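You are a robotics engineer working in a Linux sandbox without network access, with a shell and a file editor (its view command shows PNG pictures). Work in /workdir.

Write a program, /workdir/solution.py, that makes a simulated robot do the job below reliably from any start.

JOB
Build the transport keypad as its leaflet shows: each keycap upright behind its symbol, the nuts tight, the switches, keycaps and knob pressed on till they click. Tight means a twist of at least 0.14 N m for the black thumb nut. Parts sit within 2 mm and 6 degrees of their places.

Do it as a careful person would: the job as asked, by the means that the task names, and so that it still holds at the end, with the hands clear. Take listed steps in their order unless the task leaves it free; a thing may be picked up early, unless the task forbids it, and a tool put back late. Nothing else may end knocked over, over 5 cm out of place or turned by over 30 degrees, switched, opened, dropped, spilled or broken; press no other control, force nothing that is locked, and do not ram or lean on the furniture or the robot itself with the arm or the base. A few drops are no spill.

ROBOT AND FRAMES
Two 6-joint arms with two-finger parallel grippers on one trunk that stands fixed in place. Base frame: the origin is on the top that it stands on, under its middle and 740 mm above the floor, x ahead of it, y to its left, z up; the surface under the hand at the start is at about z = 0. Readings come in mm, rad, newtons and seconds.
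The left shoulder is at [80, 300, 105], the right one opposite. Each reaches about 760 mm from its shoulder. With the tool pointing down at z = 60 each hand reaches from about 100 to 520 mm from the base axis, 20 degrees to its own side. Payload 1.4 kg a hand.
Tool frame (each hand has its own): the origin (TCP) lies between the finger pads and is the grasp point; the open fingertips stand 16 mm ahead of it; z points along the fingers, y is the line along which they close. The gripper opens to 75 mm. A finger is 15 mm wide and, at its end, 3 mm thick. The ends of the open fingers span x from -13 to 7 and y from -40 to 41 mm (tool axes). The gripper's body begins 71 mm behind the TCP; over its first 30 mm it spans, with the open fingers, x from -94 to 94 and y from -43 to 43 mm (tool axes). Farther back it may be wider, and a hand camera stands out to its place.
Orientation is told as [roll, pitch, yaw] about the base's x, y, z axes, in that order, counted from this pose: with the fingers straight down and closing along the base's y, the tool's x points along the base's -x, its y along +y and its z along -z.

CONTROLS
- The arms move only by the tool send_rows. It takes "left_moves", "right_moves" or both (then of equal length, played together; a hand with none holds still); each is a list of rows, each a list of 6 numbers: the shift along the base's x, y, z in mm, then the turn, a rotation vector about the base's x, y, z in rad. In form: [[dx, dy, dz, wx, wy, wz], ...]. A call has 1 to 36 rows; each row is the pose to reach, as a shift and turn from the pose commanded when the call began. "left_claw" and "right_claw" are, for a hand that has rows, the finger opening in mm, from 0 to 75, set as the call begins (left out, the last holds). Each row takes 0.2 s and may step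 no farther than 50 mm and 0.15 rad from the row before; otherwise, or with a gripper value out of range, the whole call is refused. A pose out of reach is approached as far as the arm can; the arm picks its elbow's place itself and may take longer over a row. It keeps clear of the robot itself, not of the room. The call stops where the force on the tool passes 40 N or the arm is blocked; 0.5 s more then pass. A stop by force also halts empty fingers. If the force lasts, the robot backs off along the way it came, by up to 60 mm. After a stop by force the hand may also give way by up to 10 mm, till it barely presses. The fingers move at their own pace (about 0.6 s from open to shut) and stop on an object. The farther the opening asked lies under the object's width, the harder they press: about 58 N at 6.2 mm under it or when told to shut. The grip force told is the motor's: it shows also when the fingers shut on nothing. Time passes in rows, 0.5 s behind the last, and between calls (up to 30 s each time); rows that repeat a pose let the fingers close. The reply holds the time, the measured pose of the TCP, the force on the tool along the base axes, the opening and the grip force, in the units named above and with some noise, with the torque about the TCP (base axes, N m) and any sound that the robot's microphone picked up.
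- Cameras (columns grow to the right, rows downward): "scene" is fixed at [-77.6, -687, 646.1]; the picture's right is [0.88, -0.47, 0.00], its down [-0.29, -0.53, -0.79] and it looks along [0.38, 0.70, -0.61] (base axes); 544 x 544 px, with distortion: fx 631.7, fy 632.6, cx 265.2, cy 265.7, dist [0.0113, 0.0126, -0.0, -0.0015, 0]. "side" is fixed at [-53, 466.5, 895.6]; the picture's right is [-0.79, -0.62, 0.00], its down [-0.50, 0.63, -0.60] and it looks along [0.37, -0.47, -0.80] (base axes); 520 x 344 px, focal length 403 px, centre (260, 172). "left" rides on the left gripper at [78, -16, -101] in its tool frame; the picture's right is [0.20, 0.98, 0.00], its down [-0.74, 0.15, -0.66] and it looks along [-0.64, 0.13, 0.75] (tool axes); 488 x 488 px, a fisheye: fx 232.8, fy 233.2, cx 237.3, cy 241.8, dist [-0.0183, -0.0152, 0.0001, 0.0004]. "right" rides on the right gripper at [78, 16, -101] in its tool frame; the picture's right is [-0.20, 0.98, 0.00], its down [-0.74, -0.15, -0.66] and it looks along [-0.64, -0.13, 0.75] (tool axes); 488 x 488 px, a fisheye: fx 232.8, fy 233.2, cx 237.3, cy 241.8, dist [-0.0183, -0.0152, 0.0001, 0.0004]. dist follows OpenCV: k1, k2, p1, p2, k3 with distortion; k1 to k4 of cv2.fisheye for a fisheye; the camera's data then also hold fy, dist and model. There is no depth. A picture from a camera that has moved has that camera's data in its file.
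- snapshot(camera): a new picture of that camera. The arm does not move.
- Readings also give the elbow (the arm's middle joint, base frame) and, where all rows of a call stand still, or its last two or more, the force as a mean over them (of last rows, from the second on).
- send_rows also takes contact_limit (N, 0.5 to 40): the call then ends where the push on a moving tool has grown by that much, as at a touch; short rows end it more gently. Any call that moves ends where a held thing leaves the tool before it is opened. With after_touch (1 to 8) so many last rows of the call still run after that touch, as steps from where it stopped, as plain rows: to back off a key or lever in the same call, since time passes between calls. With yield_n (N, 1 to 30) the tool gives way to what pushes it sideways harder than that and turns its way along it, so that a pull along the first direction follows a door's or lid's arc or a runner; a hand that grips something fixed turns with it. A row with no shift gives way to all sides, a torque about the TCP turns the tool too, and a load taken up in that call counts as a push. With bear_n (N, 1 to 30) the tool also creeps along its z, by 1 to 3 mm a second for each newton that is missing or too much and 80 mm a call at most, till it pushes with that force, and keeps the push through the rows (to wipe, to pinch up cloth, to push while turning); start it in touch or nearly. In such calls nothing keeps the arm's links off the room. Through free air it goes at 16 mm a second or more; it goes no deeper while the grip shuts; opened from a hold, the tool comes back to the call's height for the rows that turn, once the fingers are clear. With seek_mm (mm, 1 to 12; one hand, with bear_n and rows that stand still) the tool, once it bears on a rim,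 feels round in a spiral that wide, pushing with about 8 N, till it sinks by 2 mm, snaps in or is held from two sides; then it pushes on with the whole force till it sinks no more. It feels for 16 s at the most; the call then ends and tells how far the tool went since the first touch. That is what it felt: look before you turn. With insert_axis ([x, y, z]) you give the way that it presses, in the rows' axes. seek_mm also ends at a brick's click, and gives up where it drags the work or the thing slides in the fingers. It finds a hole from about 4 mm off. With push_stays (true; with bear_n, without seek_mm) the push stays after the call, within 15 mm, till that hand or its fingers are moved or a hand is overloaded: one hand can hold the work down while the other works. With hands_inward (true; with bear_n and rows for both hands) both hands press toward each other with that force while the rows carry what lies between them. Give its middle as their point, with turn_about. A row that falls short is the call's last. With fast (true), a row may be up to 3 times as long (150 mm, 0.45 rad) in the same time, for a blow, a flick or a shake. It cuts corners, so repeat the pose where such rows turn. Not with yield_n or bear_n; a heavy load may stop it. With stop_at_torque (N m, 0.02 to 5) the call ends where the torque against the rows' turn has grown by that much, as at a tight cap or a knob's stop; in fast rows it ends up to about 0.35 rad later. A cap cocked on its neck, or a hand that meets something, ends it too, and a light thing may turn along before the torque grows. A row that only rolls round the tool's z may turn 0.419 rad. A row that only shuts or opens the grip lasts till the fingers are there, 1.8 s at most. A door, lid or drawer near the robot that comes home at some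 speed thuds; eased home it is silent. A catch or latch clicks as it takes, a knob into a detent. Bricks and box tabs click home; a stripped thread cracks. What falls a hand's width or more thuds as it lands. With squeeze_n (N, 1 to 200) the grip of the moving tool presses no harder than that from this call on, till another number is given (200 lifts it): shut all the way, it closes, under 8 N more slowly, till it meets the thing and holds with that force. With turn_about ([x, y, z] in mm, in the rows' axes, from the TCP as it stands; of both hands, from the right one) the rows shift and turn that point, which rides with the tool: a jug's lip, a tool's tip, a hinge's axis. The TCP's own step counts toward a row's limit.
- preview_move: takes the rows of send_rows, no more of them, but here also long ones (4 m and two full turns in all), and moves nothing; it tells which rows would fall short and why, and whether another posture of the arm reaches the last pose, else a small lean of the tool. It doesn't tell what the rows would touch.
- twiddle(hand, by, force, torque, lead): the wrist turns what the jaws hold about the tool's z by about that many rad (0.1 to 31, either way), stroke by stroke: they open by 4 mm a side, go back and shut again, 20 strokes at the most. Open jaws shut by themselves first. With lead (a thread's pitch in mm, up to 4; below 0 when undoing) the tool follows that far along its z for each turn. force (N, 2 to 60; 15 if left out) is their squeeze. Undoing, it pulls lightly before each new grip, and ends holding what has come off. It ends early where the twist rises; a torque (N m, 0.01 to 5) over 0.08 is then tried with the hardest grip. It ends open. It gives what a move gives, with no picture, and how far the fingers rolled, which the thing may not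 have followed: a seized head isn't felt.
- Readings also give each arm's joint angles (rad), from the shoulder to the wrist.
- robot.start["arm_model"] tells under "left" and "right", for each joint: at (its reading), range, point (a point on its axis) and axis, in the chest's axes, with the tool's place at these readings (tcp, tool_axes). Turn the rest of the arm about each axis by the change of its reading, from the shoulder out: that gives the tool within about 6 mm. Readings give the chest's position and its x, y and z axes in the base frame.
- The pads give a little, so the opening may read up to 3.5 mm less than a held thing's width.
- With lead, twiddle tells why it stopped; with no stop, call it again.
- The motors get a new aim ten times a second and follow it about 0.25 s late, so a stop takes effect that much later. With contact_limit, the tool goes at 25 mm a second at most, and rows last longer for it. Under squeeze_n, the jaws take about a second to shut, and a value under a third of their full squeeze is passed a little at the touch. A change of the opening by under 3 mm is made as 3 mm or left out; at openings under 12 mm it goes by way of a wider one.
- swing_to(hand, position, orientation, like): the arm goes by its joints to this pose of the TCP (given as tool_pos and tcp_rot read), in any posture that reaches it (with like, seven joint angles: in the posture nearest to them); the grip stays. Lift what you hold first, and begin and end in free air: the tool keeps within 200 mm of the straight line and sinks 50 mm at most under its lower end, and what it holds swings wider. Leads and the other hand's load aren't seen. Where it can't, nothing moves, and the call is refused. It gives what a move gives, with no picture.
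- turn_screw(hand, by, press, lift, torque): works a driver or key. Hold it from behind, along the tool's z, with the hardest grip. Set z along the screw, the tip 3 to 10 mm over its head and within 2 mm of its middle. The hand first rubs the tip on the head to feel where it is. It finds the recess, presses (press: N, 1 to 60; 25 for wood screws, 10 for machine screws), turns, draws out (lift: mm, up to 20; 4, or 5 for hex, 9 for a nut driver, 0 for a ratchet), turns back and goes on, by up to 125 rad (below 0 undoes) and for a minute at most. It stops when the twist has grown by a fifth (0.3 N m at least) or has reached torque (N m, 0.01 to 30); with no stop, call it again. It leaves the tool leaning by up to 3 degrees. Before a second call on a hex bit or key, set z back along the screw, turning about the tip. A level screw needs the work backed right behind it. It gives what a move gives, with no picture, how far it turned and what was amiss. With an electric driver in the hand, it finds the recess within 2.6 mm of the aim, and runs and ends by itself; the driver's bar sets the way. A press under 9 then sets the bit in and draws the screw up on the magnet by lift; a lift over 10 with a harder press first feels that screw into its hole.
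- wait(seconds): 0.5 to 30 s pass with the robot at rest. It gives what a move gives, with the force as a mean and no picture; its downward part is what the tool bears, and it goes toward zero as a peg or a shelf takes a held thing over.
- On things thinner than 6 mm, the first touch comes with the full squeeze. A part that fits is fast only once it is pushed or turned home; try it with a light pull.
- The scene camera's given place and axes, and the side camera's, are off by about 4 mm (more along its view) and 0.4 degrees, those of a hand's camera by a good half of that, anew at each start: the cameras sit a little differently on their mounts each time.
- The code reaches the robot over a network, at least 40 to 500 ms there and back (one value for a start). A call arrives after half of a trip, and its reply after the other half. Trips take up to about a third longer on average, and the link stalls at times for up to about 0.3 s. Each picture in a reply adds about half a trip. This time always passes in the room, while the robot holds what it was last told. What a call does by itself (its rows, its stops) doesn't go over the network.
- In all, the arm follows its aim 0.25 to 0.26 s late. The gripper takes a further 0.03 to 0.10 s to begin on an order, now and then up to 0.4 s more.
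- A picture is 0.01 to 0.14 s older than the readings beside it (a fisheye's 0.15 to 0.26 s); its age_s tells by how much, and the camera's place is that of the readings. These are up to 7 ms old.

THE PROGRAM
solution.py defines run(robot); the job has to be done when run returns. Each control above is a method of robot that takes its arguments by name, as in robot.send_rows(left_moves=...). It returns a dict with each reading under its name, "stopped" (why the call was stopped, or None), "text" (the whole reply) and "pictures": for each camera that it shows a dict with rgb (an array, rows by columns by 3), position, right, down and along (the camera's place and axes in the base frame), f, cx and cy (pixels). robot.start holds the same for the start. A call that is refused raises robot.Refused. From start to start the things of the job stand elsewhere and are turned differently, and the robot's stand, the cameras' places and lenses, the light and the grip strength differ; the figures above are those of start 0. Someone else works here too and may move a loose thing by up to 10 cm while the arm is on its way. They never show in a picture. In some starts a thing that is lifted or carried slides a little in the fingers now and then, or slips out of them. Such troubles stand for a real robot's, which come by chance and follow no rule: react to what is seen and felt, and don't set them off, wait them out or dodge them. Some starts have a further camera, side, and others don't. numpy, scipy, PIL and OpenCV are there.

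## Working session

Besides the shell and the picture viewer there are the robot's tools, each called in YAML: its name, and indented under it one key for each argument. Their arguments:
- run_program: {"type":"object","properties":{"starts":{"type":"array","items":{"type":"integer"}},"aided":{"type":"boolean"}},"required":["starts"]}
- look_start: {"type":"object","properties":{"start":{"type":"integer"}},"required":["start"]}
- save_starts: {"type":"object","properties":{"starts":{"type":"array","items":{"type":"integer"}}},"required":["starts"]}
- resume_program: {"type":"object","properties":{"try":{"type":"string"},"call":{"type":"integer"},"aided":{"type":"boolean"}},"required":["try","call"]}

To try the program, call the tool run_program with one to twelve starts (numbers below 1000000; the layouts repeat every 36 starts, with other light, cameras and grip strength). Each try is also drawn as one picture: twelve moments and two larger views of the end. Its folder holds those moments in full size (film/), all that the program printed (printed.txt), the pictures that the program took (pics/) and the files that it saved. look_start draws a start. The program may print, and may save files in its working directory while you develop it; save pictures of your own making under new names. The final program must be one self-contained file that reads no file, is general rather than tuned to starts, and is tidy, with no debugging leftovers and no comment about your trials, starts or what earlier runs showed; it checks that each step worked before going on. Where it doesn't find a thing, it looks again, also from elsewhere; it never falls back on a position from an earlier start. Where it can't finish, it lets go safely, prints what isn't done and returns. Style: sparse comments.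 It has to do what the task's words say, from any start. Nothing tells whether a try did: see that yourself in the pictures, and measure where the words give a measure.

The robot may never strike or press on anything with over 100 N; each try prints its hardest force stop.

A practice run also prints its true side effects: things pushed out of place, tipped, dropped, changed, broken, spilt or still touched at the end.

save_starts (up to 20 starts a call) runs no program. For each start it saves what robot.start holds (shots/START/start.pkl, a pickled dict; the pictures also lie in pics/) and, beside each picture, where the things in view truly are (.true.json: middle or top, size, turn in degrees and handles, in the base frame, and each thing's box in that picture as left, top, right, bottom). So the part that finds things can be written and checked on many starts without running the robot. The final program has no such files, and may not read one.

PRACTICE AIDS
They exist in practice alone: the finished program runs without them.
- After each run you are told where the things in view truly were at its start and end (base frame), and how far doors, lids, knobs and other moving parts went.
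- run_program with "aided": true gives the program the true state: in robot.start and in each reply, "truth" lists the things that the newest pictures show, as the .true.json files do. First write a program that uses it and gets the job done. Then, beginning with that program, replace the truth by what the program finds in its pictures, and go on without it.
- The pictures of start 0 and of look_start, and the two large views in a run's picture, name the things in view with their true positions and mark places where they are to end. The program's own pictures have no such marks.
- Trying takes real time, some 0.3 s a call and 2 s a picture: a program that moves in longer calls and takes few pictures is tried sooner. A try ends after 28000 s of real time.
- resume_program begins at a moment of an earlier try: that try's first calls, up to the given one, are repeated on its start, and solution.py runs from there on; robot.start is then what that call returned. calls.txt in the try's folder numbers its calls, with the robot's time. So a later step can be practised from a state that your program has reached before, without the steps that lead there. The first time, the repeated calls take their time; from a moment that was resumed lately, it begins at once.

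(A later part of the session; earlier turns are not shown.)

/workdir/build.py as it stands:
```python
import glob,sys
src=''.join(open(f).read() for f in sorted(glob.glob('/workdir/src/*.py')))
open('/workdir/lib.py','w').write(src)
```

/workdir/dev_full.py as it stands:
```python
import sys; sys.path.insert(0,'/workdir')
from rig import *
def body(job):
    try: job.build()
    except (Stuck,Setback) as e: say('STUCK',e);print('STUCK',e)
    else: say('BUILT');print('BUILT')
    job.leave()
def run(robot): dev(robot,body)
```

```bash
cd /workdir; cat src/d_parts.py src/e_map.py
```

```text
# ---------------------------------------------------------------- the parts

TABLE, WOOD, NAVY, GREEN = (130, 122, 115), (185, 142, 88), (40, 62, 95), (48, 78, 50)
BLACK, METAL = (32, 30, 28), (150, 147, 145)
BRASS, INK, CHALK, RED = (140, 95, 25), (55, 50, 42), (235, 218, 203), (180, 48, 40)
TIP = 16.
KEYS = [-87 + 23 * i for i in range(7)]
STUDS, ENCODER = (-115, 115), 83
BASE_TOP, BOSS_TOP, BOARD_TOP, PLATE_TOP, STUD_TOP = 13, 20.6, 22.3, 27.6, 40
BOARD, SPACER, PLATE, FLANGE, TRAY_TOP, RAIL_TOP = 1.6, 3.7, 1.6, 4.45, 8, 18


def arrow(back, tip, half=4.65):
    return np.array([(back, half), (back, -half), (tip, 0)])[::1 if tip > back else -1]


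CAPS = {'grey': ((130, 124, 122), INK, [rect(1.8, 8.1, -3.55), arrow(4.35, -2.2, 4.1)]),
        'blue': ((64, 92, 146), CHALK, [arrow(5.4, 0.3), arrow(0.15, -5.2)]),
        'green': ((74, 136, 74), CHALK, [arrow(-3.8, 5.3, 4.4)]),
        'white': ((219, 204, 188), INK, [rect(7.85, 7.85)]),
        'red': ((173, 56, 47), CHALK, [disc(9.15)]),
        'yellow': ((212, 164, 55), INK, [arrow(-5.4, -0.3), arrow(-0.15, 5.2)]),
        'purple': ((116, 66, 128), CHALK, [rect(3, 8.6, -2.45), rect(3, 8.6, 2.45)])}


def fingers(width, grow=0.):
    """The gripper in tool axes; grown, it only hides what lies behind it."""
    colour = HIDDEN if grow else (45, 40, 36)
    shape = [prism(HIDDEN, rect(110, 200, -41), -120, -66, weight=0)]
    for side in (1, -1):
        rings = []
        for x0, x1, y0, y1, z in ((-5.3, 6.6, -0.35, 2.35, 14.1), (-28.3, 6.7, 0.3, 6.9, -12.4), (-62, 7.2, 3, 24.6, -56.4)):
            o = rect(x1 - x0 + 2 * grow, y1 - y0 + 2 * grow, (x0 + x1) / 2, (y0 + y1 + width) / 2)
            rings.append((o if side > 0 else (o * (1, -1))[::-1], z + grow))
        shape += [Solid(colour, rings[1], rings[0]), Solid(colour, rings[2], rings[1])]
    return shape


def base_shape():
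    wide, narrow = rect(260.5, 74, cut=1.6), rect(257.3, 70.8, cut=1.6)
    shape = [Solid(NAVY, (narrow, 3), (wide, 4.6), (wide, 11.4), (narrow, BASE_TOP))]
    shape += [prism(BLACK, rect(8, 36, x), BASE_TOP, 20) for x in (-60, 0, 60)]
    for x in STUDS:
        shape += [prism(BRASS, disc(18, x), BASE_TOP, BOSS_TOP, side=(25, 22, 12), crease=True),
                  Solid(ANY, (disc(4.4, x, n=8), BOSS_TOP), (disc(4.4, x, n=8), 39), (disc(2.8, x, n=8), STUD_TOP), weight=0.3)]
    return shape + [decal(cap[0], rect(16, 8.6, x, -30.2), BASE_TOP) for x, cap in zip(KEYS, CAPS.values())]


def board_shape():
    shape = [prism(GREEN, rect(256, 50), -BOARD, 0)]
    shape += [prism(BRASS, disc(6.5, x, y, 8), 0, SPACER, side=(22, 24, 10), crease=True)
              for x in (-115, -52.5, 16.5, 115) for y in (-14, 14)]
    shape += [decal(ANY, disc(6, x, n=12), 0) for x in STUDS] + [decal((25, 35, 28), disc(3.2, x, n=8), 0) for x in KEYS]
    return shape + [prism((120, 115, 110), rect(12, 12, ENCODER), 0, 2.8, side=(20, 30, 20), crease=True),
                    prism(ANY, disc(6, ENCODER, n=8), 2.8, 17, weight=0.3)]


def plate_shape(below=(105, 80, 50)):
    holes = [rect(14, 14, x) for x in KEYS] + [disc(5.5, x, n=12) for x in STUDS] + [disc(8, ENCODER, n=12)]
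    return [prism(METAL, rect(256, 50), -PLATE, 0)] + [decal(below, hole, 0) for hole in holes]


def tray_shape(rails):
    shape = [prism(WOOD, rect(308, 268), 0, TRAY_TOP, side=(135, 102, 62))]
    return shape + [prism(WOOD, rect(146, 8, 74, y), TRAY_TOP, RAIL_TOP, crease=True, weight=0.3) for y in rails]


def nut_shape():
    return [prism(BLACK, disc(14.2), 0, 4.5), prism(BLACK, disc(20.6), 4.5, 12.1)] + [decal((8, 8, 8), disc(5.2, n=8), z) for z in (-0.03, 12.1)]


def switch_shape():
    housing, light = rect(13.8, 13.8), (205, 200, 188)
    return [Solid(BLACK, (rect(8.5, 8.5), 0), (housing, 5), weight=0), prism((60, 52, 42), rect(15.7, 15.7), 5, 6.15, weight=0.5),
            prism(light, housing, 6.15, 10.6, side=(160, 152, 140), crease=True),
            Solid(light, (housing, 10.6), (rect(11.6, 11.6), 11.7), side=light, crease=True),
            prism(RED, rect(6, 6), 11.7, 12.5), prism(RED, rect(3, 3), 12.5, 15.15, weight=0.3)]


def cap_shape(colour, ink, symbol):
    return [Solid(colour, (rect(17.6, 17.6, cut=0.5), 0), (rect(14.75, 14.75, cut=0.5), 10), crease=True),
            decal(0.6 * np.array(colour), rect(4.2, 4.2), -0.03, weight=0.5)] + [decal(ink, o, 10.4) for o in symbol]


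def knob_shape():
    return [prism(ANY, disc(30, n=24), 0, 15.7, weight=0.3), decal(ANY, disc(30.8, n=24), 15.8)]


def shaded(shape):
    """A shape as it looks between the fingers, where its top is the darkest face."""
    shape = [copy.copy(s) for s in shape]
    for s in shape:
        s.colours = s.colour * np.where(s.N[:, 2:] > 0.9, 0.6, 1)
    return shape


# ---------------------------------------------------------------- what is known

FLOOR = (.12, .12, .12, .002, .002, .002)
LYING = (10, 10, .1, .001, .001, .15)
NUDGED, SHOVED = (2, 2, 0, 0, 0, .05), (.4, .4, 0, 0, 0, .004)


class Belief:
    """One Kalman filter over the arms' errors and the poses of all things."""

    def __init__(self):
        self.P, self.members = np.zeros((0, 0)), []

    def join(self, member, size):
        n = len(self.P)
        self.P = np.pad(self.P, (0, size))
        self.members.append(member)
        return slice(n, n + size)

    def reset(self, slot, spread):
        self.P[slot], self.P[:, slot] = 0, 0
        self.loosen(slot, spread)

    def loosen(self, slot, spread):
        self.P[slot, slot] += covariance(spread)

    def update(self, H, info, pull):
        PH = self.P @ H.T
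        K = PH @ np.linalg.inv(np.eye(len(H)) + info @ H @ PH)
        self.P -= K @ info @ PH.T
        self.P = (self.P + self.P.T) / 2
        change = K @ pull
        for member in self.members:
            member.shift(change[member.slot])


def covariance(spread):
    spread = np.asarray(spread, float)
    return np.diag(spread ** 2) if spread.ndim == 1 else spread


class Form:
    """A shape that stands upright and looks the same in so many turns."""

    def __init__(self, shape, turns=1):
        corners = np.vstack([s.A for s in shape])
        self.shape, self.turns, self.size, self.bottom = shape, turns, np.ptp(corners, axis=0), corners[:, 2].min()
        self.quarters = at(yaw=np.arange(max(4 // turns, 1)) * np.pi / 2)


class Thing(Form):
    """A body whose pose T is kept relative to its parent: the table, a hand or another thing.

    play is the spread by which it may shift there unnoticed."""

    def __init__(self, belief, kind, shape):
        super().__init__(shape)
        self.belief, self.kind, self.large = belief, kind, self.size[0] > 100
        self.parent = self.T = self.last = self.play = None
        self.slot = belief.join(self, 6)

    def put(self, T, spread, parent=None, play=NUDGED):
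        self.T, self.parent, self.play = T, parent, covariance(play)
        self.belief.reset(self.slot, spread)

    def lose(self):
        self.last, self.T, self.parent = self.pose[:3, 3], None, None

    def loosen(self, spread):
        self.belief.loosen(self.slot, spread)

    def shift(self, change):
        if self.T is not None:
            self.T = self.T @ twist(change)

    @property
    def known(self):
        return self.T is not None and (not isinstance(self.parent, Thing) or self.parent.known)

    @property
    def pose(self):
        return self.parent.pose @ self.T if self.parent else self.T

    def jacobian(self):
        J = carry(self.T) @ self.parent.jacobian() if self.parent else np.zeros((6, len(self.belief.P)))
        J[:, self.slot] += np.eye(6)
        return J


class Hand:
    """Where a hand and its camera truly are, given the readings.

    The errors are: foot pose, joint offsets, backlash, sag, a local remainder and the camera's mount."""

    SPREAD = np.array([[2, 2, 3, .02, .02, .001], [.03] * 6, [.003] * 6, [.012] * 6,
                       [.3, .3, .3, .003, .003, .003], [2, 2, 3, .006, .006, .006]])

    def __init__(self, belief, name, start):
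        self.belief, self.name, self.slot = belief, name, belief.join(self, 36)
        belief.reset(self.slot, self.SPREAD.ravel())
        self.errors, self.play = np.zeros((6, 6)), np.zeros(6)
        self.read = self.reading(start)
        self.q, self.width = inverse(name, self.read), start[name + '_width']
        self.mount = se3((inv(self.read) @ Picture(start['pictures'][name]).T)[:3, :3], (78, 16 if name == 'right' else -16, -101))

    def reading(self, reply):
        return se3(Rotation.from_euler('xyz', reply[self.name + '_tcp_rot']).as_matrix() @ DOWN, reply[self.name + '_tool_pos'])

    def shift(self, change):
        self.errors += change.reshape(6, 6)

    def follow(self, read):
        """Take a new reading: the backlash follows the joints and the local remainder fades."""
        q = inverse(self.name, read)
        self.play = np.clip(self.play + (q - self.q) / 0.003, -1, 1)
        fresh = 1 - np.exp(-abs(q - self.q).max() / 0.15)
        keep, P = np.sqrt(1 - fresh), self.belief.P
        local = slice(self.slot.start + 24, self.slot.start + 30)
        self.errors[4] *= keep
        P[local] *= keep
        P[:, local] *= keep
        self.belief.loosen(self.slot, (self.SPREAD * np.array([[.01], [.01], [.01], [.01], [1], [0]])).ravel() * np.sqrt(fresh))
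        self.read, self.q = read, q

    def chain(self, q):
        foot = at(*FEET[self.name]) @ twist(self.errors[0])
        frames = forward(foot, q)
        load = (frames[5][:3, 3] + frames[6][:3, 3]) / 2
        moment = np.array([np.cross(load - F[:3, 3], (0, 0, -1)) @ F[:3, a] / 300 for F, a in zip(frames, AXES)])
        frames = forward(foot, q + self.errors[1] + self.errors[2] * self.play + self.errors[3] * moment)
        return foot, frames, moment, frames[6] @ twist(self.errors[4])

    @property
    def pose(self):
        return self.chain(self.q)[-1]

    @property
    def lens(self):
        return self.mount @ twist(self.errors[5])

    def jacobian(self):
        foot, frames, moment, T = self.chain(self.q)
        joints = np.stack([carry(inv(F) @ T)[:, 3 + a] for F, a in zip(frames, AXES)], 1)
        J = np.zeros((6, len(self.belief.P)))
        J[:, self.slot][:, :30] = np.hstack([carry(inv(foot) @ T), joints, joints * self.play, joints * moment, np.eye(6)])
        return J

    def camera_jacobian(self):
        J = carry(self.lens) @ self.jacobian()
        J[:, self.slot][:, 30:] += np.eye(6)
        return J

    def room(self, T):
        """How far the joints are from their limits at true tool poses, in rad."""
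        foot = at(*FEET[self.name])
        q = inverse(self.name, foot @ inv(foot @ twist(self.errors[0])) @ T) - self.errors[1]
        return np.minimum(q - LOW, HIGH - q).min(-1)

    def as_read(self, goal):
        """The reading at which the hand is truly at goal."""
        read = goal
        for _ in range(3):
            read = read @ inv(self.chain(inverse(self.name, read))[-1]) @ goal
        return read
```

```bash
cd /workdir; cat src/f_arm.py src/g_see.py
```

```text
# ---------------------------------------------------------------- moving an arm

def stance(hand, T):
    """A tool pose as swing, reach and height of the wrist, and the wrist's three angles."""
    C, q = apply(T, WRIST) - FEET[hand], inverse(hand, T)
    return np.array([q[0], np.hypot(C[0], C[1]), C[2], q[1] + q[2] + q[3] - np.pi, q[4], q[5]])


def from_stance(hand, s):
    R = rz(s[0]) @ ry(s[3]) @ rx(s[4]) @ rz(s[5]) @ DOWN
    return se3(R, FEET[hand] + rz(s[0]) @ (s[1], 0, s[2]) - R @ WRIST)


def drawn_in(hand, s):
    """The pose of a stance, drawn toward the arm's foot or else pitched outward as far as its reach requires."""
    s = s.copy()
    for _ in range(200):
        T = from_stance(hand, s)
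        q = inverse(hand, T)
        if q[3] < HIGH[3] and q[2] > LOW[2]:
            break
        if s[1] > 200 and (s[3] < 0.45 or q[2] <= LOW[2]):
            s[1] -= 2
        else:
            s[3] -= 0.01
    return T


def sweep(hand, start, end, step=32.):
    """Poses that lead round the arm's foot from start to end."""
    a, b = stance(hand, start), stance(hand, end)
    fine = [drawn_in(hand, a + (b - a) * t) for t in np.linspace(0, 1, 9)]
    moves = np.array([untwist(inv(A) @ B) for A, B in zip(fine, fine[1:])])
    n = int(8 * max(norm(moves[:, :3]).max() / step, norm(moves[:, 3:]).max() / 0.13) + 0.999)
    marks = np.r_[(np.arange(n) + 0.5) / n, 1] if n > 1 else [1]
    return [drawn_in(hand, a + (b - a) * t) for t in marks]


def through(hand, marks, step):
    legs = [sweep(hand, A, B, step) for A, B in zip(marks, marks[1:]) if abs(A - B).max() > 0.01]
    return sum(legs, []) or marks[-1:]


def spaced(start, path, pace):
    """The path with poses put in where a step is too long for one row."""
    poses = []
    for A, B in zip([start, *path], path):
        step = untwist(inv(A) @ B)
        n = int(max(norm(step[:3]) / 48, norm(step[3:]) / 0.145) / pace) + 1
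        poses += [A @ twist(step * k / n) for k in range(1, n)] + [B]
    return poses


class Setback(Exception):
    """A step went wrong and may be tried again."""


class Stuck(Exception):
    """The job can't go on."""


class Arm(Hand):
    def __init__(self, robot, belief, name):
        super().__init__(belief, name, robot.start)
        self.robot, self.aim, self.sunk, self.reply = robot, self.read, 0., robot.start
        self.held, self.grasp, self.clicked, self.cast = None, 0., False, np.zeros(3)

    def take(self, reply):
        self.reply, self.width = reply, reply[self.name + '_width']
        self.clicked |= 'snap' in (reply.get('heard') or '')
        self.follow(self.reading(reply))
        return reply

    def send(self, path, claw=None, **options):
        """Run poses given as readings. The robot counts from its own aim, which is tracked here."""
        if claw is not None:
            options[self.name + '_claw'] = float(claw)
        path = spaced(self.aim, path, 3 if options.get('fast') else 1)
        for k in range(0, len(path), 36):
            part = path[k:k + 36]
            rows = [np.r_[T[:3, 3] - self.aim[:3, 3], rotvec(T[:3, :3] @ self.aim[:3, :3].T)].tolist() for T in part]
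            reply = self.take(self.robot.send_rows(**{self.name + '_moves': rows}, **options))
            stopped = reply['stopped'] or "robot's body" in reply['text']
            self.aim, self.sunk = (self.read, 0.) if stopped else (part[-1], self.sunk)
            short = 'out of reach' in reply['text'] and norm(untwist(inv(self.aim) @ self.read) * (1, 1, 1, 150, 150, 150)) > 15
            if self.held and self.width < self.grasp - 5:
                lost, self.held = self.held, None
                lost.lose()
                raise Setback(f'the {lost.kind} slipped out')
            if stopped or short:
                return False
        return True

    def hold(self, part, T):
        """The jaws centre and square a part; it can slide and swing only in their plane."""
        self.held, self.grasp = part, self.width
        A = carry(at(z=2 - TIP) @ T)
        spread = (1, .5, 1, .04, .04, .02) if part.large else (.4, .15, .35, .005, .01, .005)
        part.put(T, A @ covariance(spread) @ A.T, self, A @ covariance((.8, .03, 1.2, .01 * part.large, .05, 0)) @ A.T)

    def press(self, *goals, step=32., hold=1, **options):
        """Go through true poses; the last may lie beyond what the tool touches."""
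        path = through(self.name, [self.aim, *map(self.as_read, goals)], step)
        return self.send(path + path[-1:] * hold, **options)

    def move(self, *goals, **options):
        if self.press(*goals, **options):
            self.trim()

    def trim(self):
        """In free air, learn how far the arm rests off its aim."""
        self.aim, self.sunk = self.aim @ twist(0.5 * untwist(inv(self.aim) @ self.read)), 0.

    def steer(self, goal, gain=(0.9, 0.9, 0.9), **options):
        """A step to goal that makes up for where the arm rests. No gain in height keeps up a push."""
        lag, shift = rotvec(self.read[:3, :3] @ self.aim[:3, :3].T), (self.read - self.aim)[:3, 3] * gain
        self.aim, self.sunk = se3(turn(0.7 * lag) @ self.aim[:3, :3], self.aim[:3, 3] + shift), self.sunk + shift[2]
        return self.press(goal, **{'hold': 0, **options})

    def miss(self, goal, span=0.):
        """How far the tool is off goal: across, at up to span from it, and in height."""
        d = (self.pose - goal)[:3, 3]
        return norm(d[:2]) + span * abs(rotvec(self.pose[:3, :3] @ goal[:3, :3].T)[2]), d[2]

    def settle(self, goal, across=0.5, height=1., span=0., tries=6):
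        for _ in range(tries):
            miss = self.miss(goal, span)
            if miss[0] < across and abs(miss[1]) < height or self.sunk > 14:
                break
            self.steer(goal)

    def lower(self, goal, start, across=0.5, span=0.):
        """Feel down from start over goal till something bears the tool; gives its height over goal."""
        self.settle(up(goal, start), across, 1.5, span)
        z = self.miss(goal)[1]
        while self.miss(goal)[1] - z < 8 and z > -14 and not self.clicked:
            z -= 2.5 if z > start - 9 else 5
            self.steer(up(goal, z), (0.9, 0.9, 0))
        return self.miss(goal)[1]

    def push(self, forces):
        """Push down harder and harder till a click is heard, then stop."""
        start = self.read
        for force in forces:
            if self.clicked or self.reply['stopped'] or norm((self.read - start)[:3, 3]) > 5:
                break
            goal = loaded(self.name, self.read, force)
            self.send(sweep(self.name, self.aim, goal, 10) + [goal])
        self.ease()
        return self.clicked

    def ease(self, rise=0.):
        """Stop pressing on whatever the tool touches, which steering may have taken for a lag."""
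        self.aim, self.sunk = up(self.aim, -max(self.sunk, 0)), 0.
        self.send(sweep(self.name, self.aim, up(self.read, rise), 15))

    def stay(self, rows=2, **options):
        return self.send([self.aim] * rows, **options)

    @property
    def torque(self):
        return self.reply[self.name + '_ft_torque'][2]

    def picture(self):
        return Picture(self.robot.snapshot(camera=self.name)['pictures'][self.name])


# ---------------------------------------------------------------- measuring

LARGE = {'base': (BASE_TOP, LYING), 'board': (18, (10, 10, 8, .2, .12, .1)), 'plate': (RAIL_TOP + PLATE, (10, 10, .3, .004, .004, .1))}
NEAR = 240


def tint(rgb):
    light = np.log(np.maximum(rgb, 0) + 10.)
    return light - light.mean(-1, keepdims=True)


def material(tints):
    return norm(tints[..., None, :] - tint(np.array([TABLE, WOOD, NAVY, GREEN]))).argmin(-1)


def colour_cast(pic):
    """How a camera tints the grey table top."""
    rgb = pic.rgb[20:240:3, 60:-60:3].reshape(-1, 3)
    tints, cast = tint(rgb[rgb.min(1) > 50]) - tint(TABLE), np.zeros(3)
    for radius in (0.2, 0.15, 0.1):
        cast = np.median(np.vstack([tints[norm(tints - cast) < radius], cast]), 0)
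    return cast


def roughness(thing, Z):
    """What no picture tells better: in a small thing, an error of size passes for distance."""
    coarse = 0.4 / thing.size[0]
    ray = np.r_[inv(Z)[:3, 3] * coarse, 0, 0, 0]
    return covariance(np.maximum(FLOOR, np.repeat([0, coarse], 3))) + np.outer(ray, ray)


class View:
    """One picture of a hand's camera, against which things are measured."""

    def __init__(self, arm, things, pic=None):
        self.arm, self.things, self.pic = arm, things, pic or arm.picture()

    @property
    def camera(self):
        return self.arm.pose @ self.arm.lens

    def scene(self, *without):
        to_camera = inv(self.camera)
        return [(fingers(self.arm.width, 1.2), inv(self.arm.lens))] + [
            (t.shape, to_camera @ t.pose) for t in self.things if t.known and t not in without]

    def accept(self, H, fit, floor):
        blunt = inv(np.eye(6) + fit.info @ covariance(floor))
        self.arm.belief.update(H, blunt @ fit.info, blunt @ fit.pull)

    def fit_fingers(self):
        Z, P = inv(self.arm.lens), self.arm.belief.P
        H = np.zeros((6, len(P)))
        H[:, self.arm.slot][:, 30:] = -carry(Z)
        fit = Fit(self.pic, fingers(self.arm.width), Z, H @ P @ H.T + covariance(FLOOR), ground=(150, 130, 100), reach=(8, 4, 2))
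        if fit.score > 0.5:
            self.accept(H, fit, FLOOR)

    def fit(self, thing):
        Z = inv(self.camera) @ thing.pose
        H = thing.jacobian() - carry(Z) @ self.arm.camera_jacobian()
        S = H @ self.arm.belief.P @ H.T
        doubt, others = np.sqrt(np.diag(S)) * np.repeat([1, thing.size[0] / 2], 3), self.scene(thing)
        S = S + roughness(thing, Z)
        shape = shaded(thing.shape) if thing is self.arm.held and not thing.large else thing.shape
        start = search(self.pic, shape, Z, np.clip(3 * doubt[:2].max(), 4, 16), others, TABLE)[1]
        tries = [(start, (3, 2, 2))]
        if thing.large and doubt.max() > 1.5:
            tries += [(T, (12, 8, 5, 3, 2)) for T in (start, Z)]
        fit = max((Fit(self.pic, shape, Z, S, others, TABLE, reach, T) for T, reach in tries), key=lambda f: f.count)
        step = untwist(inv(Z) @ fit.T)
        fit.surprise = step @ np.linalg.solve(S, step)
        return H, fit

    def see(self, thing, least=0.42):
        """Measure a thing where it is expected, or else as far off as it may have shifted."""
        belief, enough = thing.belief, 12
        kept = belief.P.copy()
        for scale in (0, 1, 15):
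            thing.loosen(scale * thing.play)
            H, fit = self.fit(thing)
            if fit.score > least and fit.count > enough and fit.surprise < 25:
                self.accept(H, fit, roughness(thing, inv(self.camera) @ thing.pose))
                return True
            if fit.surprise < 25:
                enough, least = max(enough, 1.3 * fit.count), max(least, 0.5)
        belief.P = kept
        return False

    def covers(self, thing):
        """Whether enough of a thing shows near by to judge it."""
        x, y = np.meshgrid(*[np.linspace(-0.4, 0.4, 5) * side for side in thing.size[:2]])
        P = apply(inv(self.camera) @ thing.pose, np.stack([x, y, 0 * x + 8 * (not thing.large)], -1).reshape(-1, 3))
        hidden = cast(self.scene(thing), unit(P))[0] < norm(P) - 15
        shows = self.pic.inside(self.pic.pixel(P), 10) & ~hidden & (norm(P) < NEAR + 110 * thing.large)
        return shows.mean() > (0.5 if thing.large else 0.9)

    def trial(self, thing, T, spread):
        """How a loose thing would fit if it lay near T; what is believed stays as it is."""
        belief = thing.belief
        kept = thing.T, belief.P.copy()
        thing.put(T, spread)
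        fit = self.fit(thing)[1]
        thing.T, belief.P = kept
        return fit

    def rivals(self, thing, T):
        """Poses in which a large thing looks much as it does at T."""
        shifts = (0, 23, -23, 46, -46) if thing.kind in ('plate', 'board') else (0,)
        return [T @ at(x, yaw=yaw) for x in shifts for yaw in (0, np.pi)[:1 + (thing.kind in LARGE)]]

    def confirm(self, part):
        """See a loose part, making sure of its kind and of how it lies; it is lost if it isn't there."""
        if not part.large and part.last is not None and part.onward is None:
            lie, T = self.make_out(at(*part.T[:3, 3]), part.lies[:1], part.lies, part)
            if lie in part.lies[1:]:
                part.rest(lie)
                part.put(T, LYING)
        poses, merits, spread = [part.T], np.zeros(1), LYING
        if part.large:
            poses, spread = self.rivals(part, part.T), LARGE[part.kind][1]
            merits = np.array([self.trial(part, T, np.array(spread) / 3).count for T in poses])
            merits[0] *= 1.02
        elif part.onward is None:
            fitted = self.camera @ self.trial(part, part.T, (2, 2, .5, .01, .01, .1)).T
            poses, merits = part.T @ part.quarters, -np.array([self.unlike(part, T) for T in fitted @ part.quarters])
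            note('unlike', part.kind, -merits)
        if merits.argmax():
            part.put(poses[merits.argmax()], spread)
        if merits.max() > -0.5 and self.see(part):
            return True
        part.lose()
        return False

    def overhead(self, z, grain, far):
        """The picture laid onto a level plane: places, colours, and colours and heights as expected."""
        C, steps = self.camera, np.arange(-far, far, grain)
        P = np.stack(np.broadcast_arrays(C[0, 3] + steps, C[1, 3] + steps[:, None], z), -1)
        rays = unit(apply(inv(C), P))
        uv = self.pic.pixel(rays)
        depth, expected = np.full(P.shape[:2], np.inf), np.full(P.shape, -1.)
        k = self.pic.inside(uv) & (norm(P - C[:3, 3]) < np.hypot(far, C[2, 3]))
        depth[k], expected[k], _ = cast(self.scene(), rays[k], TABLE)
        height = np.maximum(C[2, 3] + (rays @ C[2, :3]) * depth, 0)
        return P, self.pic.sample(uv), expected, np.where(expected[..., 0] < 0, np.inf, height)

    def find_large(self, thing, z, spread, within=np.inf):
        """Look for a thing's rectangle where its colour shows unexplained."""
        P, rgb, expected, height = self.overhead(z, 4, 480)
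        own = material(tint(thing.shape[0].colour))
        evidence = np.where(material(tint(rgb) - self.arm.cast) == own, material(tint(expected)) != own, -1.) * (height < z + 2)
        steps = np.arange(-10 - thing.size[0] // 6, 11 + thing.size[0] // 6) * 4
        best, covered = (0.4, None), any(t.parent is thing for t in self.things)
        for yaw in np.arange(-90, 90, 3) * DEG:
            edge = (abs(np.stack(np.meshgrid(steps, steps), -1) @ rz(yaw)[:2, :2]) - thing.size[:2] / 2).max(-1)
            inner, outer = (edge < 0) & (edge > -12 if covered else True), (edge > 4) & (edge < 16)
            match = cv2.filter2D(evidence, -1, (inner / inner.sum() - outer / outer.sum()) / 2, borderType=cv2.BORDER_CONSTANT)
            if match.max() > best[0] and abs(yaw) < within:
                best = match.max(), at(*P.reshape(-1, 3)[match.argmax(), :2], z * (z > BASE_TOP), yaw)
        if best[1] is None:
            return
        thing.put(max(self.rivals(thing, best[1]), key=lambda T: self.trial(thing, T, spread).count), spread)
        if not self.see(thing, 0.55):
            thing.T = None

    def spots(self):
        """Places, best first, where something small shows that is not known."""
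        P, rgb, _, height = self.overhead(16, 2, 220)
        light = np.log(rgb + 10.) - np.log(cv2.medianBlur(rgb.astype(np.uint8), 25) + 10.)
        odd = norm(light - 0.7 * light.mean(-1, keepdims=True)) * ~ndimage.binary_dilation(height > TRAY_TOP + 1, iterations=2)
        odd = ndimage.gaussian_filter(np.minimum(odd, 0.35), 2.5)
        peaks = (odd == ndimage.maximum_filter(odd, 11)) & (odd > 0.1) & (norm(P - self.camera[:3, 3]) < NEAR)
        return P[peaks][np.argsort(-odd[peaks])]

    def unlike(self, thing, T, blur=0.):
        """How far the picture's colours lie from those of a small thing at T."""
        Z, steps = inv(self.camera) @ T, np.linspace(-7, 7, 19)
        rays = unit(apply(Z, np.stack(np.broadcast_arrays(steps, steps[:, None], min(thing.size[2], 15) - 1), -1)))
        _, colour, owner = cast([(thing.shape, Z), (fingers(self.arm.width, 1.2), inv(self.arm.lens))], rays.reshape(-1, 3))
        k = (owner == 0).reshape(rays.shape[:2])
        if k.mean() < 0.6:
            return np.inf
        soft = lambda rgb, sigma: ndimage.gaussian_filter(np.where(k[..., None], rgb, 0), (sigma, sigma, 0))[k] / \
            ndimage.gaussian_filter(k * 1., sigma)[k, None]
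        seen, meant = self.pic.sample(self.pic.pixel(rays)), np.nan_to_num(colour, nan=125).reshape(rays.shape)
        light = np.log((soft(seen, blur) + 20).mean(1) / (soft(meant, np.hypot(norm(Z[:3, 3]) / 200, blur)) + 20).mean(1))
        hue = norm(tint(soft(seen, blur + 3)) - self.arm.cast - tint(soft(meant, blur + 3))).mean()
        return hue + 0.5 * light.std() + 0.2 * max(abs(light.mean()) - 0.3, 0)

    def misfit(self, shape, T, centre, others):
        """How ill a small shape at T accounts for the patch of the picture round centre, whatever the light on its surroundings."""
        centre = apply(inv(self.camera), centre)
        steps = np.linspace(-17, 17, 33) * self.pic.f[0] / norm(centre)
        uv = self.pic.pixel(centre) + np.stack(np.meshgrid(steps, steps), -1)
        _, colour, owner = cast([(shape, inv(self.camera) @ T), *others], self.pic.ray(uv).reshape(-1, 3), TABLE)
        seen = self.pic.sample(uv).reshape(-1, 3) + 20
        meant = np.where(np.isnan(colour), seen.mean(1, keepdims=True), colour + 20) * np.exp(self.arm.cast)
        for index in np.unique(owner):
            gain = seen[owner == index] / meant[owner == index]
            meant[owner == index] *= np.median(gain, 0) if index else np.clip(np.median(gain.mean(1)), 0.6, 1.5)
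        light = np.log(seen / ndimage.gaussian_filter(meant.reshape(uv.shape[:2] + (3,)), (1.2, 1.2, 0)).reshape(-1, 3))
        return norm(light - 0.5 * light.mean(1, keepdims=True)).mean()

    def matches(self, lie, place, others, period, most):
        """The best fits of a small thing near a place, among its turns up to period."""
        yaws = np.arange(0, min(period, 2 * np.pi / lie.turns) - 0.01, np.pi / 8)
        scores, poses = zip(*(search(self.pic, lie.shape, Z, 6, others, TABLE) for Z in inv(self.camera) @ place @ at(yaw=yaws)))
        peaks = [k for k in np.argsort(scores)[::-1] if scores[k] >= max(np.roll(scores, 1)[k], np.roll(scores, -1)[k])]
        fits = [Fit(self.pic, lie.shape, poses[k], (3, 3, 1, .01, .01, .2), others, TABLE, (3, 2, 2)) for k in peaks[:most]]
        return [(fit.score, self.camera @ fit.T) for fit in fits]

    def upright_at(self, lies, place, others):
        """Merit, lie and pose of the upright part that most resembles what shows at a place."""
        rough, guesses = [self.unlike(lie, place, 6) for lie in lies], [(-1, None, place)]
        for lie in (lie for lie, o in zip(lies, rough) if o < min(min(rough) + 0.15, 0.5)):
            (score, T), = self.matches(lie, place, others, np.pi / 2, 1)
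            guesses += [(0.3 * score - self.unlike(lie, pose), lie, pose) for pose in T @ lie.quarters]
        return max(guesses, key=lambda g: g[0])

    def make_out(self, place, uprights, lost, *without):
        """The lie and pose of what shows at a place: an upright part, a lost one lying anyhow, or None."""
        others, centre = self.scene(*without), apply(place, (0, 0, 8))
        merit, lie, T = self.upright_at(uprights, place, others)
        lie = lie if merit > -0.2 else None
        if lost and merit < 0.05:
            guesses = [(min(1.8 * self.misfit([], place, centre, others), 0.38), lie, T)]
            for way in dict.fromkeys([*lost, lie or lost[0]]):
                guesses += [(self.misfit(way.shape, pose, centre, others) * (3 - score), way, pose)
                            for score, pose in self.matches(way, place, others, 2 * np.pi, 4)]
            _, lie, T = min(guesses, key=lambda g: g[0])
        note('spot', place[:3, 3].round(), merit, lie and (lie.size.round(), lie.shape[0].colour), yaw_of(T) / DEG)
        return lie, at(*T[:2, 3], place[2, 3], yaw_of(T))

    def find_small(self, parts, wanted, ground):
        """Try each kind of part on every unexplained spot."""
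        uprights = list(dict.fromkeys(part.lies[0] for part in parts))
        for x, y, _ in self.spots()[:14]:
            missing = [part for part in wanted if part.T is None and not part.large]
            if not missing:
                break
            lie, T = self.make_out(at(x, y, ground(x, y)), uprights, [way for p in missing if p.last is not None for way in p.lies])
            for part in [p for p in missing if lie in p.lies][:1]:
                part.rest(lie)
                part.put(T, LYING)
                if not self.see(part):
                    part.T = None
```

```bash
cd /workdir; cat src/h_plan.py; cat dev_slip.py; cat st.sh
```

```text
# ---------------------------------------------------------------- planning

HULL = np.array([(x, y, z) for x in (-94, 0, 100) for y in (-45, 45) for z in (-71, -115)] + [(0, 0, 0)], float)
CAMERA = [(x, y, z) for x, z in ((70, -88), (96, -84), (112, -102)) for y in np.linspace(-32, 32, 5)]
HOVER, RISE, RELAY, SPARE = 50, 22, 1.5, 14
TO_HEELS, TO_CAMERA = 32 * DEG, 42 * DEG  # how far a hand can lean over the table


def finger_points(width, margin=2.):
    """Points round the fingers, which widen to a heel at the back, and under the camera."""
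    levels = ((13.5, -7.5, 3), (8, -11, 4), (0, -18, 5.5), (-6, -24, 6), (-12, -31, 7), (-19, -38, 9), (-27, -47, 13),
              (-34, -56, 16), (-42, -69, 19), (-49, -82, 22), (-56, -95, 25))
    points = [(x, y, TIP) for x in (-4, 0, 5) for y in (0, 3 + margin)]
    points += [(x, y, z) for z, back, thick in levels for x in np.linspace(back - margin, 7 + margin, 5 if z > -15 else 3)
               for y in np.linspace(0, thick + margin, 2 if z > -30 else 3)]
    return np.array([(x, side * (width / 2 + y), z) for x, y, z in points for side in (1, -1)] + CAMERA)


def footprint(thing, margin, step=12):
    """Points all over a thing's underside."""
    x, y = (np.linspace(-half, half, int(2 * half / step) + 2) for half in thing.size[:2] / 2 + margin)
    return np.stack(np.broadcast_arrays(x, y[:, None], thing.bottom), -1).reshape(-1, 3)


def cross_grips(width, tips, turns=1):
    return [(down(z=tips + TIP, yaw=k * np.pi / 2), width, 0) for k in range(max(4 // turns, 1))]


def edge_grips(depths, pitches):
    return [(se3(ry(pitch * DEG), (x, 0, -depth)) @ down(z=TIP, yaw=yaw), 50, (x / 70) ** 2 + (pitch / 20) ** 2 + cost)
            for x in range(-90, 91, 15) for yaw in (0, np.pi) for pitch in pitches for depth, cost in depths]


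def resting(shape, pitch):
    """The pose in which a pitched shape stands on the ground over the origin."""
    corners = np.vstack([s.A for s in shape]) @ ry(pitch).T
    low, high = corners.min(0), corners.max(0)
    return se3(ry(pitch), (-(low[0] + high[0]) / 2, 0, -low[2]))


class Lie(Form):
    """One way in which a part rests. ways are (tool pose, width there, cost); tipped to onward, it falls nearer to upright."""

    def __init__(self, shape, ways, turns=1, onward=None):
        super().__init__(shape, turns)
        poses, self.widths, self.costs = map(np.array, zip(*ways))
        self.spins = at(yaw=np.arange(turns) * 2 * np.pi / turns)
        self.grips, self.onward = self.spins[:, None] @ poses, onward


def upright(shape, width, tips, turns):
    return Lie(shape, cross_grips(width, tips, turns), turns)


def fallen(shape, width, waist, degrees, turns=1):
    """A part pitched over by degrees; it is gripped at its waist, straight or leaning."""
    T = resting(shape, degrees * DEG)
    shape, middle = [s.moved(T) for s in shape], apply(T, (0, 0, waist))
    ways = [(se3(ry(lean), middle) @ down(z=TIP - min((middle[2] - 2 - 3.7 * np.sin(lean)) / np.cos(lean), 2.5), yaw=yaw), width, 0)
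            for lean, yaw in ((0, 0), (0, np.pi), (TO_HEELS, 0), (TO_CAMERA, np.pi))]
    return Lie(shape, ways, turns, resting(shape, -TO_HEELS - TO_CAMERA))


def nut_lies():
    shape = nut_shape()
    return [upright(shape, 20.7, 5.5, 24), fallen(shape, 20.7, 8.3, 90), fallen(shape, 20.7, 8.3, 180, 24)]


def switch_lies():
    whole = switch_shape() + [prism(BLACK, rect(13.4, 13.4), 0.5, 5)]
    return [upright(switch_shape(), 13.1, 7.3, 4), fallen(whole, 15, 6, 72), fallen(whole, 15, 6, 105)]


def cap_lies(name):
    shape = cap_shape(*CAPS[name])
    return [upright(shape, 16.9, 3, {'white': 4, 'red': 4, 'purple': 2}.get(name, 1)), fallen(shape, 17.5, 4, 100), fallen(shape, 17.5, 4, 180, 4)]


def knob_lies():
    shape = knob_shape()
    return [upright(shape, 30.7, 6, 24), fallen(shape, 30.7, 8, 90)]


class Part(Thing):
    """A thing that is handled; the first of its lies is the upright one.

    It belongs at seat on home, which it first meets entry higher; once it has sunk to within sunk of the seat,
    forces are tried on it till it clicks."""

    def __init__(self, belief, kind, lies, squeeze, home=None, seat=None, entry=0., sunk=0., forces=()):
        super().__init__(belief, kind, lies[0].shape)
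        self.lies, self.squeeze, self.home, self.seat, self.entry, self.sunk, self.forces = lies, squeeze, home, seat, entry, sunk, forces
        self.origin, self.done = None, False
        self.rest(lies[0])

    def rest(self, lie):
        vars(self).update(vars(lie))

    @property
    def nominal(self):
        return self.home.nominal @ self.seat if self.home else np.eye(4)

    @property
    def hover(self):
        return HOVER - self.nominal[2, 3] - self.bottom


class Bench:
    """The work place: what lies where, what the hands reach and how a part can get to its seat."""

    def __init__(self, robot):
        belief = Belief()
        self.arms = [Arm(robot, belief, name) for name in FEET]
        self.trays = [Thing(belief, 'rack', tray_shape((-70, 70))), Thing(belief, 'tray', tray_shape(()))]
        ribs = [(T, (36, 8)[k % 2], 0.5 * (k % 2)) for k, (T, _, _) in enumerate(cross_grips(0, BASE_TOP + 1))]
        spacers = [(down(x, 0, 0.5 + TIP, yaw), 34.5, 2 + (x / 50) ** 2) for x in (-52.5, 16.5) for yaw in (0, np.pi)]
        board = Lie(board_shape(), edge_grips(((4.6, 0), (3.2, 0.5)), (-24, -12, 0, 12, 24)) + spacers)
        self.base = base = Part(belief, 'base', [Lie(base_shape(), ribs)], 60)
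        self.board = Part(belief, 'board', [board], 30, base, at(z=BOARD_TOP), STUD_TOP - BOSS_TOP, 2.5)
        self.plate = plate = Part(belief, 'plate', [Lie(plate_shape(), edge_grips(((4, 0),), (0,)))], 30,
                                  base, at(z=PLATE_TOP), STUD_TOP - PLATE_TOP + PLATE, 2.5)
        nut, switch = nut_lies(), switch_lies()
        self.nuts = [Part(belief, 'nut', nut, 20, base, at(x, 0, PLATE_TOP), STUD_TOP - PLATE_TOP, 9) for x in STUDS]
        self.switches = [Part(belief, 'switch', switch, 40, plate, at(x, 0, -FLANGE), FLANGE, 2.3, (12, 17, 22)) for x in KEYS]
        self.caps = [Part(belief, name, cap_lies(name), 30, plate, at(x, 0, 8.2), 3, 3, (13, 18, 23, 26)) for x, name in zip(KEYS, CAPS)]
        self.knob = Part(belief, 'knob', knob_lies(), 40, self.board, at(ENCODER, 0, 7.8), 10, 5, (13, 18, 23, 27))
        self.small = [*self.nuts, *self.switches, *self.caps, self.knob]
        self.parts = [self.board, plate, *self.small]
        self.things = [*self.trays, base, *self.parts]

    def gap(self, P, *without):
        """How far sets of points stay off the table and the things, up to 20; nothing may pass under a thing."""
        least = np.minimum(P[..., 2], 20)
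        for thing in self.things:
            if not thing.known or thing in without:
                continue
            Q = apply(inv(thing.pose), P)
            near = (abs(Q[..., :2]) < thing.size[:2] / 2 + 20).all(-1)
            Q, apart = Q[near], least[near]
            for s in thing.shape:
                if np.ptp(s.A[:, 2]) > 0.1:
                    apart = np.minimum(apart, (Q @ s.N.T - s.d)[:, s.N[:, 2] > -0.5].max(-1))
            least[near] = apart
        return least.min(-1)

    def inset(self, x, y):
        """How far places lie inside the nearer tray's edge."""
        P = np.stack(np.broadcast_arrays(x, y, 0.), -1)
        return np.max([(t.size[:2] / 2 - abs(apply(inv(t.T), P)[..., :2])).min(-1) if t.T is not None else P[..., 2] - 99
                       for t in self.trays], 0)

    def ground(self, x, y):
        return TRAY_TOP * (self.inset(x, y) > 0)

    def before_leaflet(self, P):
        """How far points lie before the leaflet, which leans back behind the trays, and how far beside it."""
        Q = P - np.mean([t.T[:3, 3] for t in self.trays], 0)
        return 172 + 0.3 * Q[..., 2] - Q[..., 0], abs(Q[..., 1]) - 260

    def leeway(self, P):
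        """How far sets of points stay off the mast, the arms' feet, the sides and the leaflet."""
        x, y, (left, right) = P[..., 0], P[..., 1], (t.T[1, 3] for t in self.trays)
        feet = np.hypot(x - FEET['left'][0], abs(y) - FEET['left'][1]) - 50
        return np.min([np.hypot(x, y) - 45, feet, left + 280 - y, y - right + 300, np.maximum(*self.before_leaflet(P))], 0).min(-1)

    def clearance(self, arm, T):
        """How far the gripper's body and the wrist stay off the surroundings, the other arm and their own."""
        wrist = apply(T, WRIST)
        out = (wrist - FEET[arm.name]) * (1, 1, 0)
        P = np.concatenate([apply(T, HULL), (wrist + 100 * unit(out))[..., None, :]], -2)
        return np.min([self.leeway(P), (P[..., 1] * np.sign(FEET[arm.name][1])).min(-1) + 230, norm(out) - 100 - 180 * tilt_of(T)], 0)

    def strain(self, arm, T, rise=0.):
        """The cost of working at tool poses; infinite where they are out of reach or too near the surroundings."""
        room, cost = np.minimum(arm.room(T), arm.room(up(T, rise))), np.full(T.shape[:-2], np.inf)
        room[-T[..., 2, 2] < np.cos(TO_CAMERA + 0.05)] = 0
        clear = self.clearance(arm, T[room > 0])
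        cost[room > 0] = np.where(clear > 0, np.exp(-room[room > 0] / 0.1) + np.exp(-abs(clear) / 15), np.inf)
        return cost

    def picking(self, arm, part):
        """The cost of each grip on a part where it lies."""
        T = part.pose @ part.grips
        points = np.array([np.vstack([finger_points(w), finger_points(w + SPARE)]) for w in part.widths])
        earlier = [p for p in self.parts[:(part is not self.base) * (2 - part.large)] if not p.done]
        gap = self.gap(apply(T, points), part, *earlier)
        return self.strain(arm, T, RISE) + part.costs + np.where(gap > -0.3, np.exp(-abs(gap) / 0.7), np.inf)

    def placing(self, arm, part, poses, ways=slice(None)):
        """The cost of each grip on a part that stands loose at poses."""
        return self.strain(arm, poses[..., None, None, :, :] @ part.grips[:, ways], RISE)

    def tipping(self, arm, part, poses, ways=slice(None)):
        """The cost of each grip on a fallen part that is tipped over at poses."""
        return self.strain(arm, poses[..., None, None, :, :] @ part.onward @ part.grips[:1, ways], RISE)

    def seating(self, arm, part, bases, ways=slice(None)):
        """The cost of each grip on a part at its seat. Keys leave room for fingers only across the base; nuts need a stroke."""
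        grips = part.nominal @ part.grips[:, ways]
        usable = (abs(grips[..., 1, 1]) > 0.7) | (part.kind == 'nut')
        cost = np.full(bases.shape[:-2] + usable.shape, np.inf)
        cost[..., usable] = self.strain(arm, bases[..., None, :, :] @ grips[usable], part.hover)
        if part.kind == 'nut':
            cost = np.mean([np.roll(cost, k, -2) for k in range(-3, 4)], 0) + np.isinf(cost).mean(-2, keepdims=True) * 3 - 1
        return cost

    def transfer(self, part, putting, poses):
        """The least cost of taking a part straight to each of poses."""
        best = np.full(poses.shape[:-2], np.inf)
        for arm in self.arms:
            cost = self.picking(arm, part).min(0)
            ways = np.argsort(cost)[:min(np.isfinite(cost).sum(), 24)]
            if len(ways):
                best = np.minimum(best, (putting(arm, part, poses, ways).min(-2) + cost[ways]).min(-1))
        return best

    def best_grip(self, part, putting, pose):
        """Cost, arm and grip for taking a part straight to pose, and the turn in which it gets there."""
        there = np.array([putting(arm, part, pose) for arm in self.arms])
        costs = np.array([self.picking(arm, part) for arm in self.arms]) + there.min(1, keepdims=True)
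        side, spin, way = np.unravel_index(costs.argmin(), costs.shape)
        return costs.min(), self.arms[side], (spin, way), part.spins[there[side, :, way].argmin()] @ inv(part.spins[spin])

    def base_place(self):
        """Where on the table the base serves best, all parts considered, or None."""
        poses = at(*np.meshgrid(np.arange(130, 400, 15), np.arange(-240, 241, 15), np.arange(0, 360, 10) * DEG, indexing='ij')[:2], 0,
                   np.arange(0, 360, 10) * DEG).reshape(-1, 4, 4)
        points = footprint(self.base, 10, 30)
        points = points[abs(points[:, :2] / points[-1, :2]).max(1) > 0.99]
        poses = poses[norm(apply(poses, points)[..., :2]).min(-1) > 60]
        poses = poses[self.gap(apply(poses, points), self.base) > 0]
        total = self.transfer(self.base, self.placing, poses)
        for part in self.parts:
            poses, total = poses[np.isfinite(total)], total[np.isfinite(total)]
            cost = self.transfer(part, self.seating, poses) if part.T is not None else np.inf
            if not part.large or part.T is None:
                cost = np.minimum(cost, RELAY + np.min([self.seating(arm, part, poses).min((-1, -2)) for arm in self.arms], 0))
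            total = total + cost * (3 if part.large else 1)
        return poses[total.argmin()] if np.isfinite(total).any() else None

    def free_poses(self, part, turns):
        x, y = (a.ravel() for a in np.meshgrid(np.arange(120., 480, 20), np.arange(-500., 501, 20)))
        places = at(x, y, self.ground(x, y))[abs(self.inset(x, y)) > 20]
        places = places[self.gap(apply(up(places, 1), footprint(part, 24)), part) > 0.5]
        return (places[:, None] @ at(yaw=np.arange(0, 2 * np.pi / turns - 0.01, np.pi / 6))).reshape(-1, 4, 4)

    def stopover(self, part):
        """A free place to which a hand can take a small part and from which a hand can seat it, or None."""
        poses = self.free_poses(part, part.turns)
        onward = [(self.placing(arm, part, poses).min(-2) + self.seating(arm, part, self.base.pose).min(0)).min(-1) for arm in self.arms]
        cost = self.transfer(part, self.placing, poses) + np.min(onward, 0) + norm(poses[:, :2, 3] - part.pose[:2, 3]) / 1000
        return poses[cost.argmin()] if np.isfinite(cost).any() else None

    def turning_place(self, part):
        """A free place over which a hand can lean both ways, and to which it can bring a fallen part, or None."""
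        poses = self.free_poses(part, 1)
        leaning = poses[:, None, None] @ np.array([np.eye(4), part.onward])[:, None] @ part.grips[0, 2:]
        cost = np.min([self.strain(arm, leaning, RISE).sum(1).min(-1) for arm in self.arms], 0)
        poses, leaning, cost = (a[np.isfinite(cost)] for a in (poses, leaning, cost))
        cost += np.minimum(self.transfer(part, self.tipping, poses), RELAY + self.transfer(part, self.placing, poses))
        cost += norm(poses[:, :2, 3] - part.pose[:2, 3]) / 300
        for k in np.argsort(cost)[:np.isfinite(cost).sum()]:
            if self.gap(apply(up(leaning[k], 3), finger_points(part.widths[0] + SPARE)), part).min() > 2.5:
                return poses[k]

    def vantage(self, arm, point, roll):
        """A tool pose from which the hand's camera has a near view of a point, and its cost."""
        swing = np.arctan2(*(point - FEET[arm.name])[1::-1])
        options = [(pitch, turned, far) for pitch in (0, 0.2, 0.4, 0.6) for turned in np.arange(-1.5, 1.6, 0.3) for far in (75, 100, 130, 170)]
        T = np.array([se3(rz(swing) @ ry(-pitch) @ rz(turned) @ DOWN, point) @ at(-25, 0, -far) for pitch, turned, far in options])
        pitch, turned, far = np.transpose(options)
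        cost = self.strain(arm, T) + pitch + 0.5 * (turned - roll) ** 2 + far / 50
        cost[self.gap(apply(T, finger_points(75))) < 15] = np.inf
        return cost.min(), T[cost.argmin()]

    def route(self, arm, goal):
        """Readings that lead up, back from the leaflet, across and down to goal, as low and direct as keeps clear of everything."""
        points, ends = finger_points(arm.width + SPARE), (arm.pose, goal)
        if arm.held:
            points = np.vstack([points, apply(arm.held.T, footprint(arm.held, 2))])
        readings, options, bulky = (arm.aim, arm.as_read(goal)), [], arm.held and arm.held.large
        backs = [at(x=min(self.before_leaflet(apply(T, points))[0].min() - 10, 0) * bool(bulky)) for T in ends]
        reaches = (0, 500), (0, 380), (0, 330), (0, 280), (0, 230), (260, 260)
        for height, radius in itertools.product((30, 42, 54, 70, 85)[0 if self.base.known else 3:], reaches):
            above = [up(read, max(height - apply(T, points)[:, 2].min(), 0)) for read, T in zip(readings, ends)]
            outer = [stance(arm.name, back @ read) for back, read in zip(backs, above)]
            inner = [np.where(np.arange(6) == 1, np.clip(s, *radius), s) for s in outer]
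            marks = [drawn_in(arm.name, s) for s in (outer[0], *inner, outer[1])]
            T = np.array([arm.chain(inverse(arm.name, read))[-1] for read in through(arm.name, marks, 12)])
            P = apply(T, points)
            margin = min(self.gap(P, arm.held).min() - (18 if bulky else 11), self.clearance(arm, T).min() + 3,
                         self.leeway(P).min() if bulky else np.inf)
            first, last = (drawn_in(arm.name, stance(arm.name, read)) for read in above)
            options.append((margin, [readings[0], first, *marks, last, readings[1]]))
            if margin > 0:
                break
        note('route', margin, max(o[0] for o in options), height, radius)
        return through(arm.name, max(options, key=lambda o: o[0])[1], 20 if bulky else 32)
import sys; sys.path.insert(0,'/workdir')
from rig import *
import rig
Tap.limit=4200
def body(job):
    rng=np.random.default_rng(int(abs(job.arms[0].read[0,3])*100));left={}
    odds={'nut':.6,'switch':.35,'knob':.5,**{k:.4 for k in CAPS}}
    route=job.route
    def route2(arm,goal):
        path=route(arm,goal);part=arm.held
        if part and not part.large and id(part) not in left and len(path)>5:
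            left[id(part)]=1
            if rng.random()<odds[part.kind]:
                k=int(rng.uniform(.15,1)*len(path));w=arm.width
                arm.send(path[:k]);arm.held=None;part.T,part.parent=arm.pose@part.T,None
                arm.send(path[k:k+2] or path[-1:],claw=w+5);arm.stay(3,claw=0);p=part.T[:3,3];part.lose()
                say('DROP',part.kind,p.round())
                raise Setback(f'the {part.kind} slipped out')
        return path
    job.route=route2
    find=job.find
    def find2(part):
        try: find(part)
        finally:
            T=[t for t in job.working.robot.snapshot(camera=job.working.name).get('truth',[]) if part.kind in t['name'] and (t.get('tilt') or part.kind in CAPS or part.T is None or norm(np.array(t['centre'][:2])-part.T[:2,3])<25)]
            say('FOUND',part.kind,part.T is not None and (untwist(part.T)*D6).round()[[0,1,2,5]],[l.shape is part.shape for l in part.lies].index(True) if not part.large else '',[(t['centre'],t.get('yaw'),t.get('tilt')) for t in T])
    job.find=find2
    persist=job.persist
    def persist2(step,part):
        try: persist(step,part)
        except Stuck as e:
            if part.large or 'time' in str(e): raise
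            say('STUCK',e);part.done=True;part.skip=1
            with contextlib.suppress(Setback): job.put_back()
    job.persist=persist2
    try:
        job.survey();job.persist(job.set_base,job.base);job.assemble()
    except (Stuck,Setback) as e: say('STUCK',e);print('STUCK',e)
    else: say('BUILT');print('BUILT')
    job.leave()
def run(robot): dev(robot,body)
#!/bin/bash
# st.sh RUN : setbacks per start
for d in runs/$1_start*; do echo ${d#*start} $(grep -h '!!\|STUCK\|CRASH' $d/out.txt | sed 's/; trying again//; s/ t[0-9]*\] !! the//; s/\[//' | cut -c1-60 | tr '\n' ';' | cut -c1-${2:-330}); done
```

```bash
cd /workdir; python3 build.py; cp dev_full.py solution.py; nproc; free -g | head -2; df -h /workdir | tail -1; du -sh runs
```

```text
2
               total        used        free      shared  buff/cache   available
Mem:               3           0           3           0           0           3
/dev/vda        252G  6.5G   75G   8% /
3.9G	runs
```

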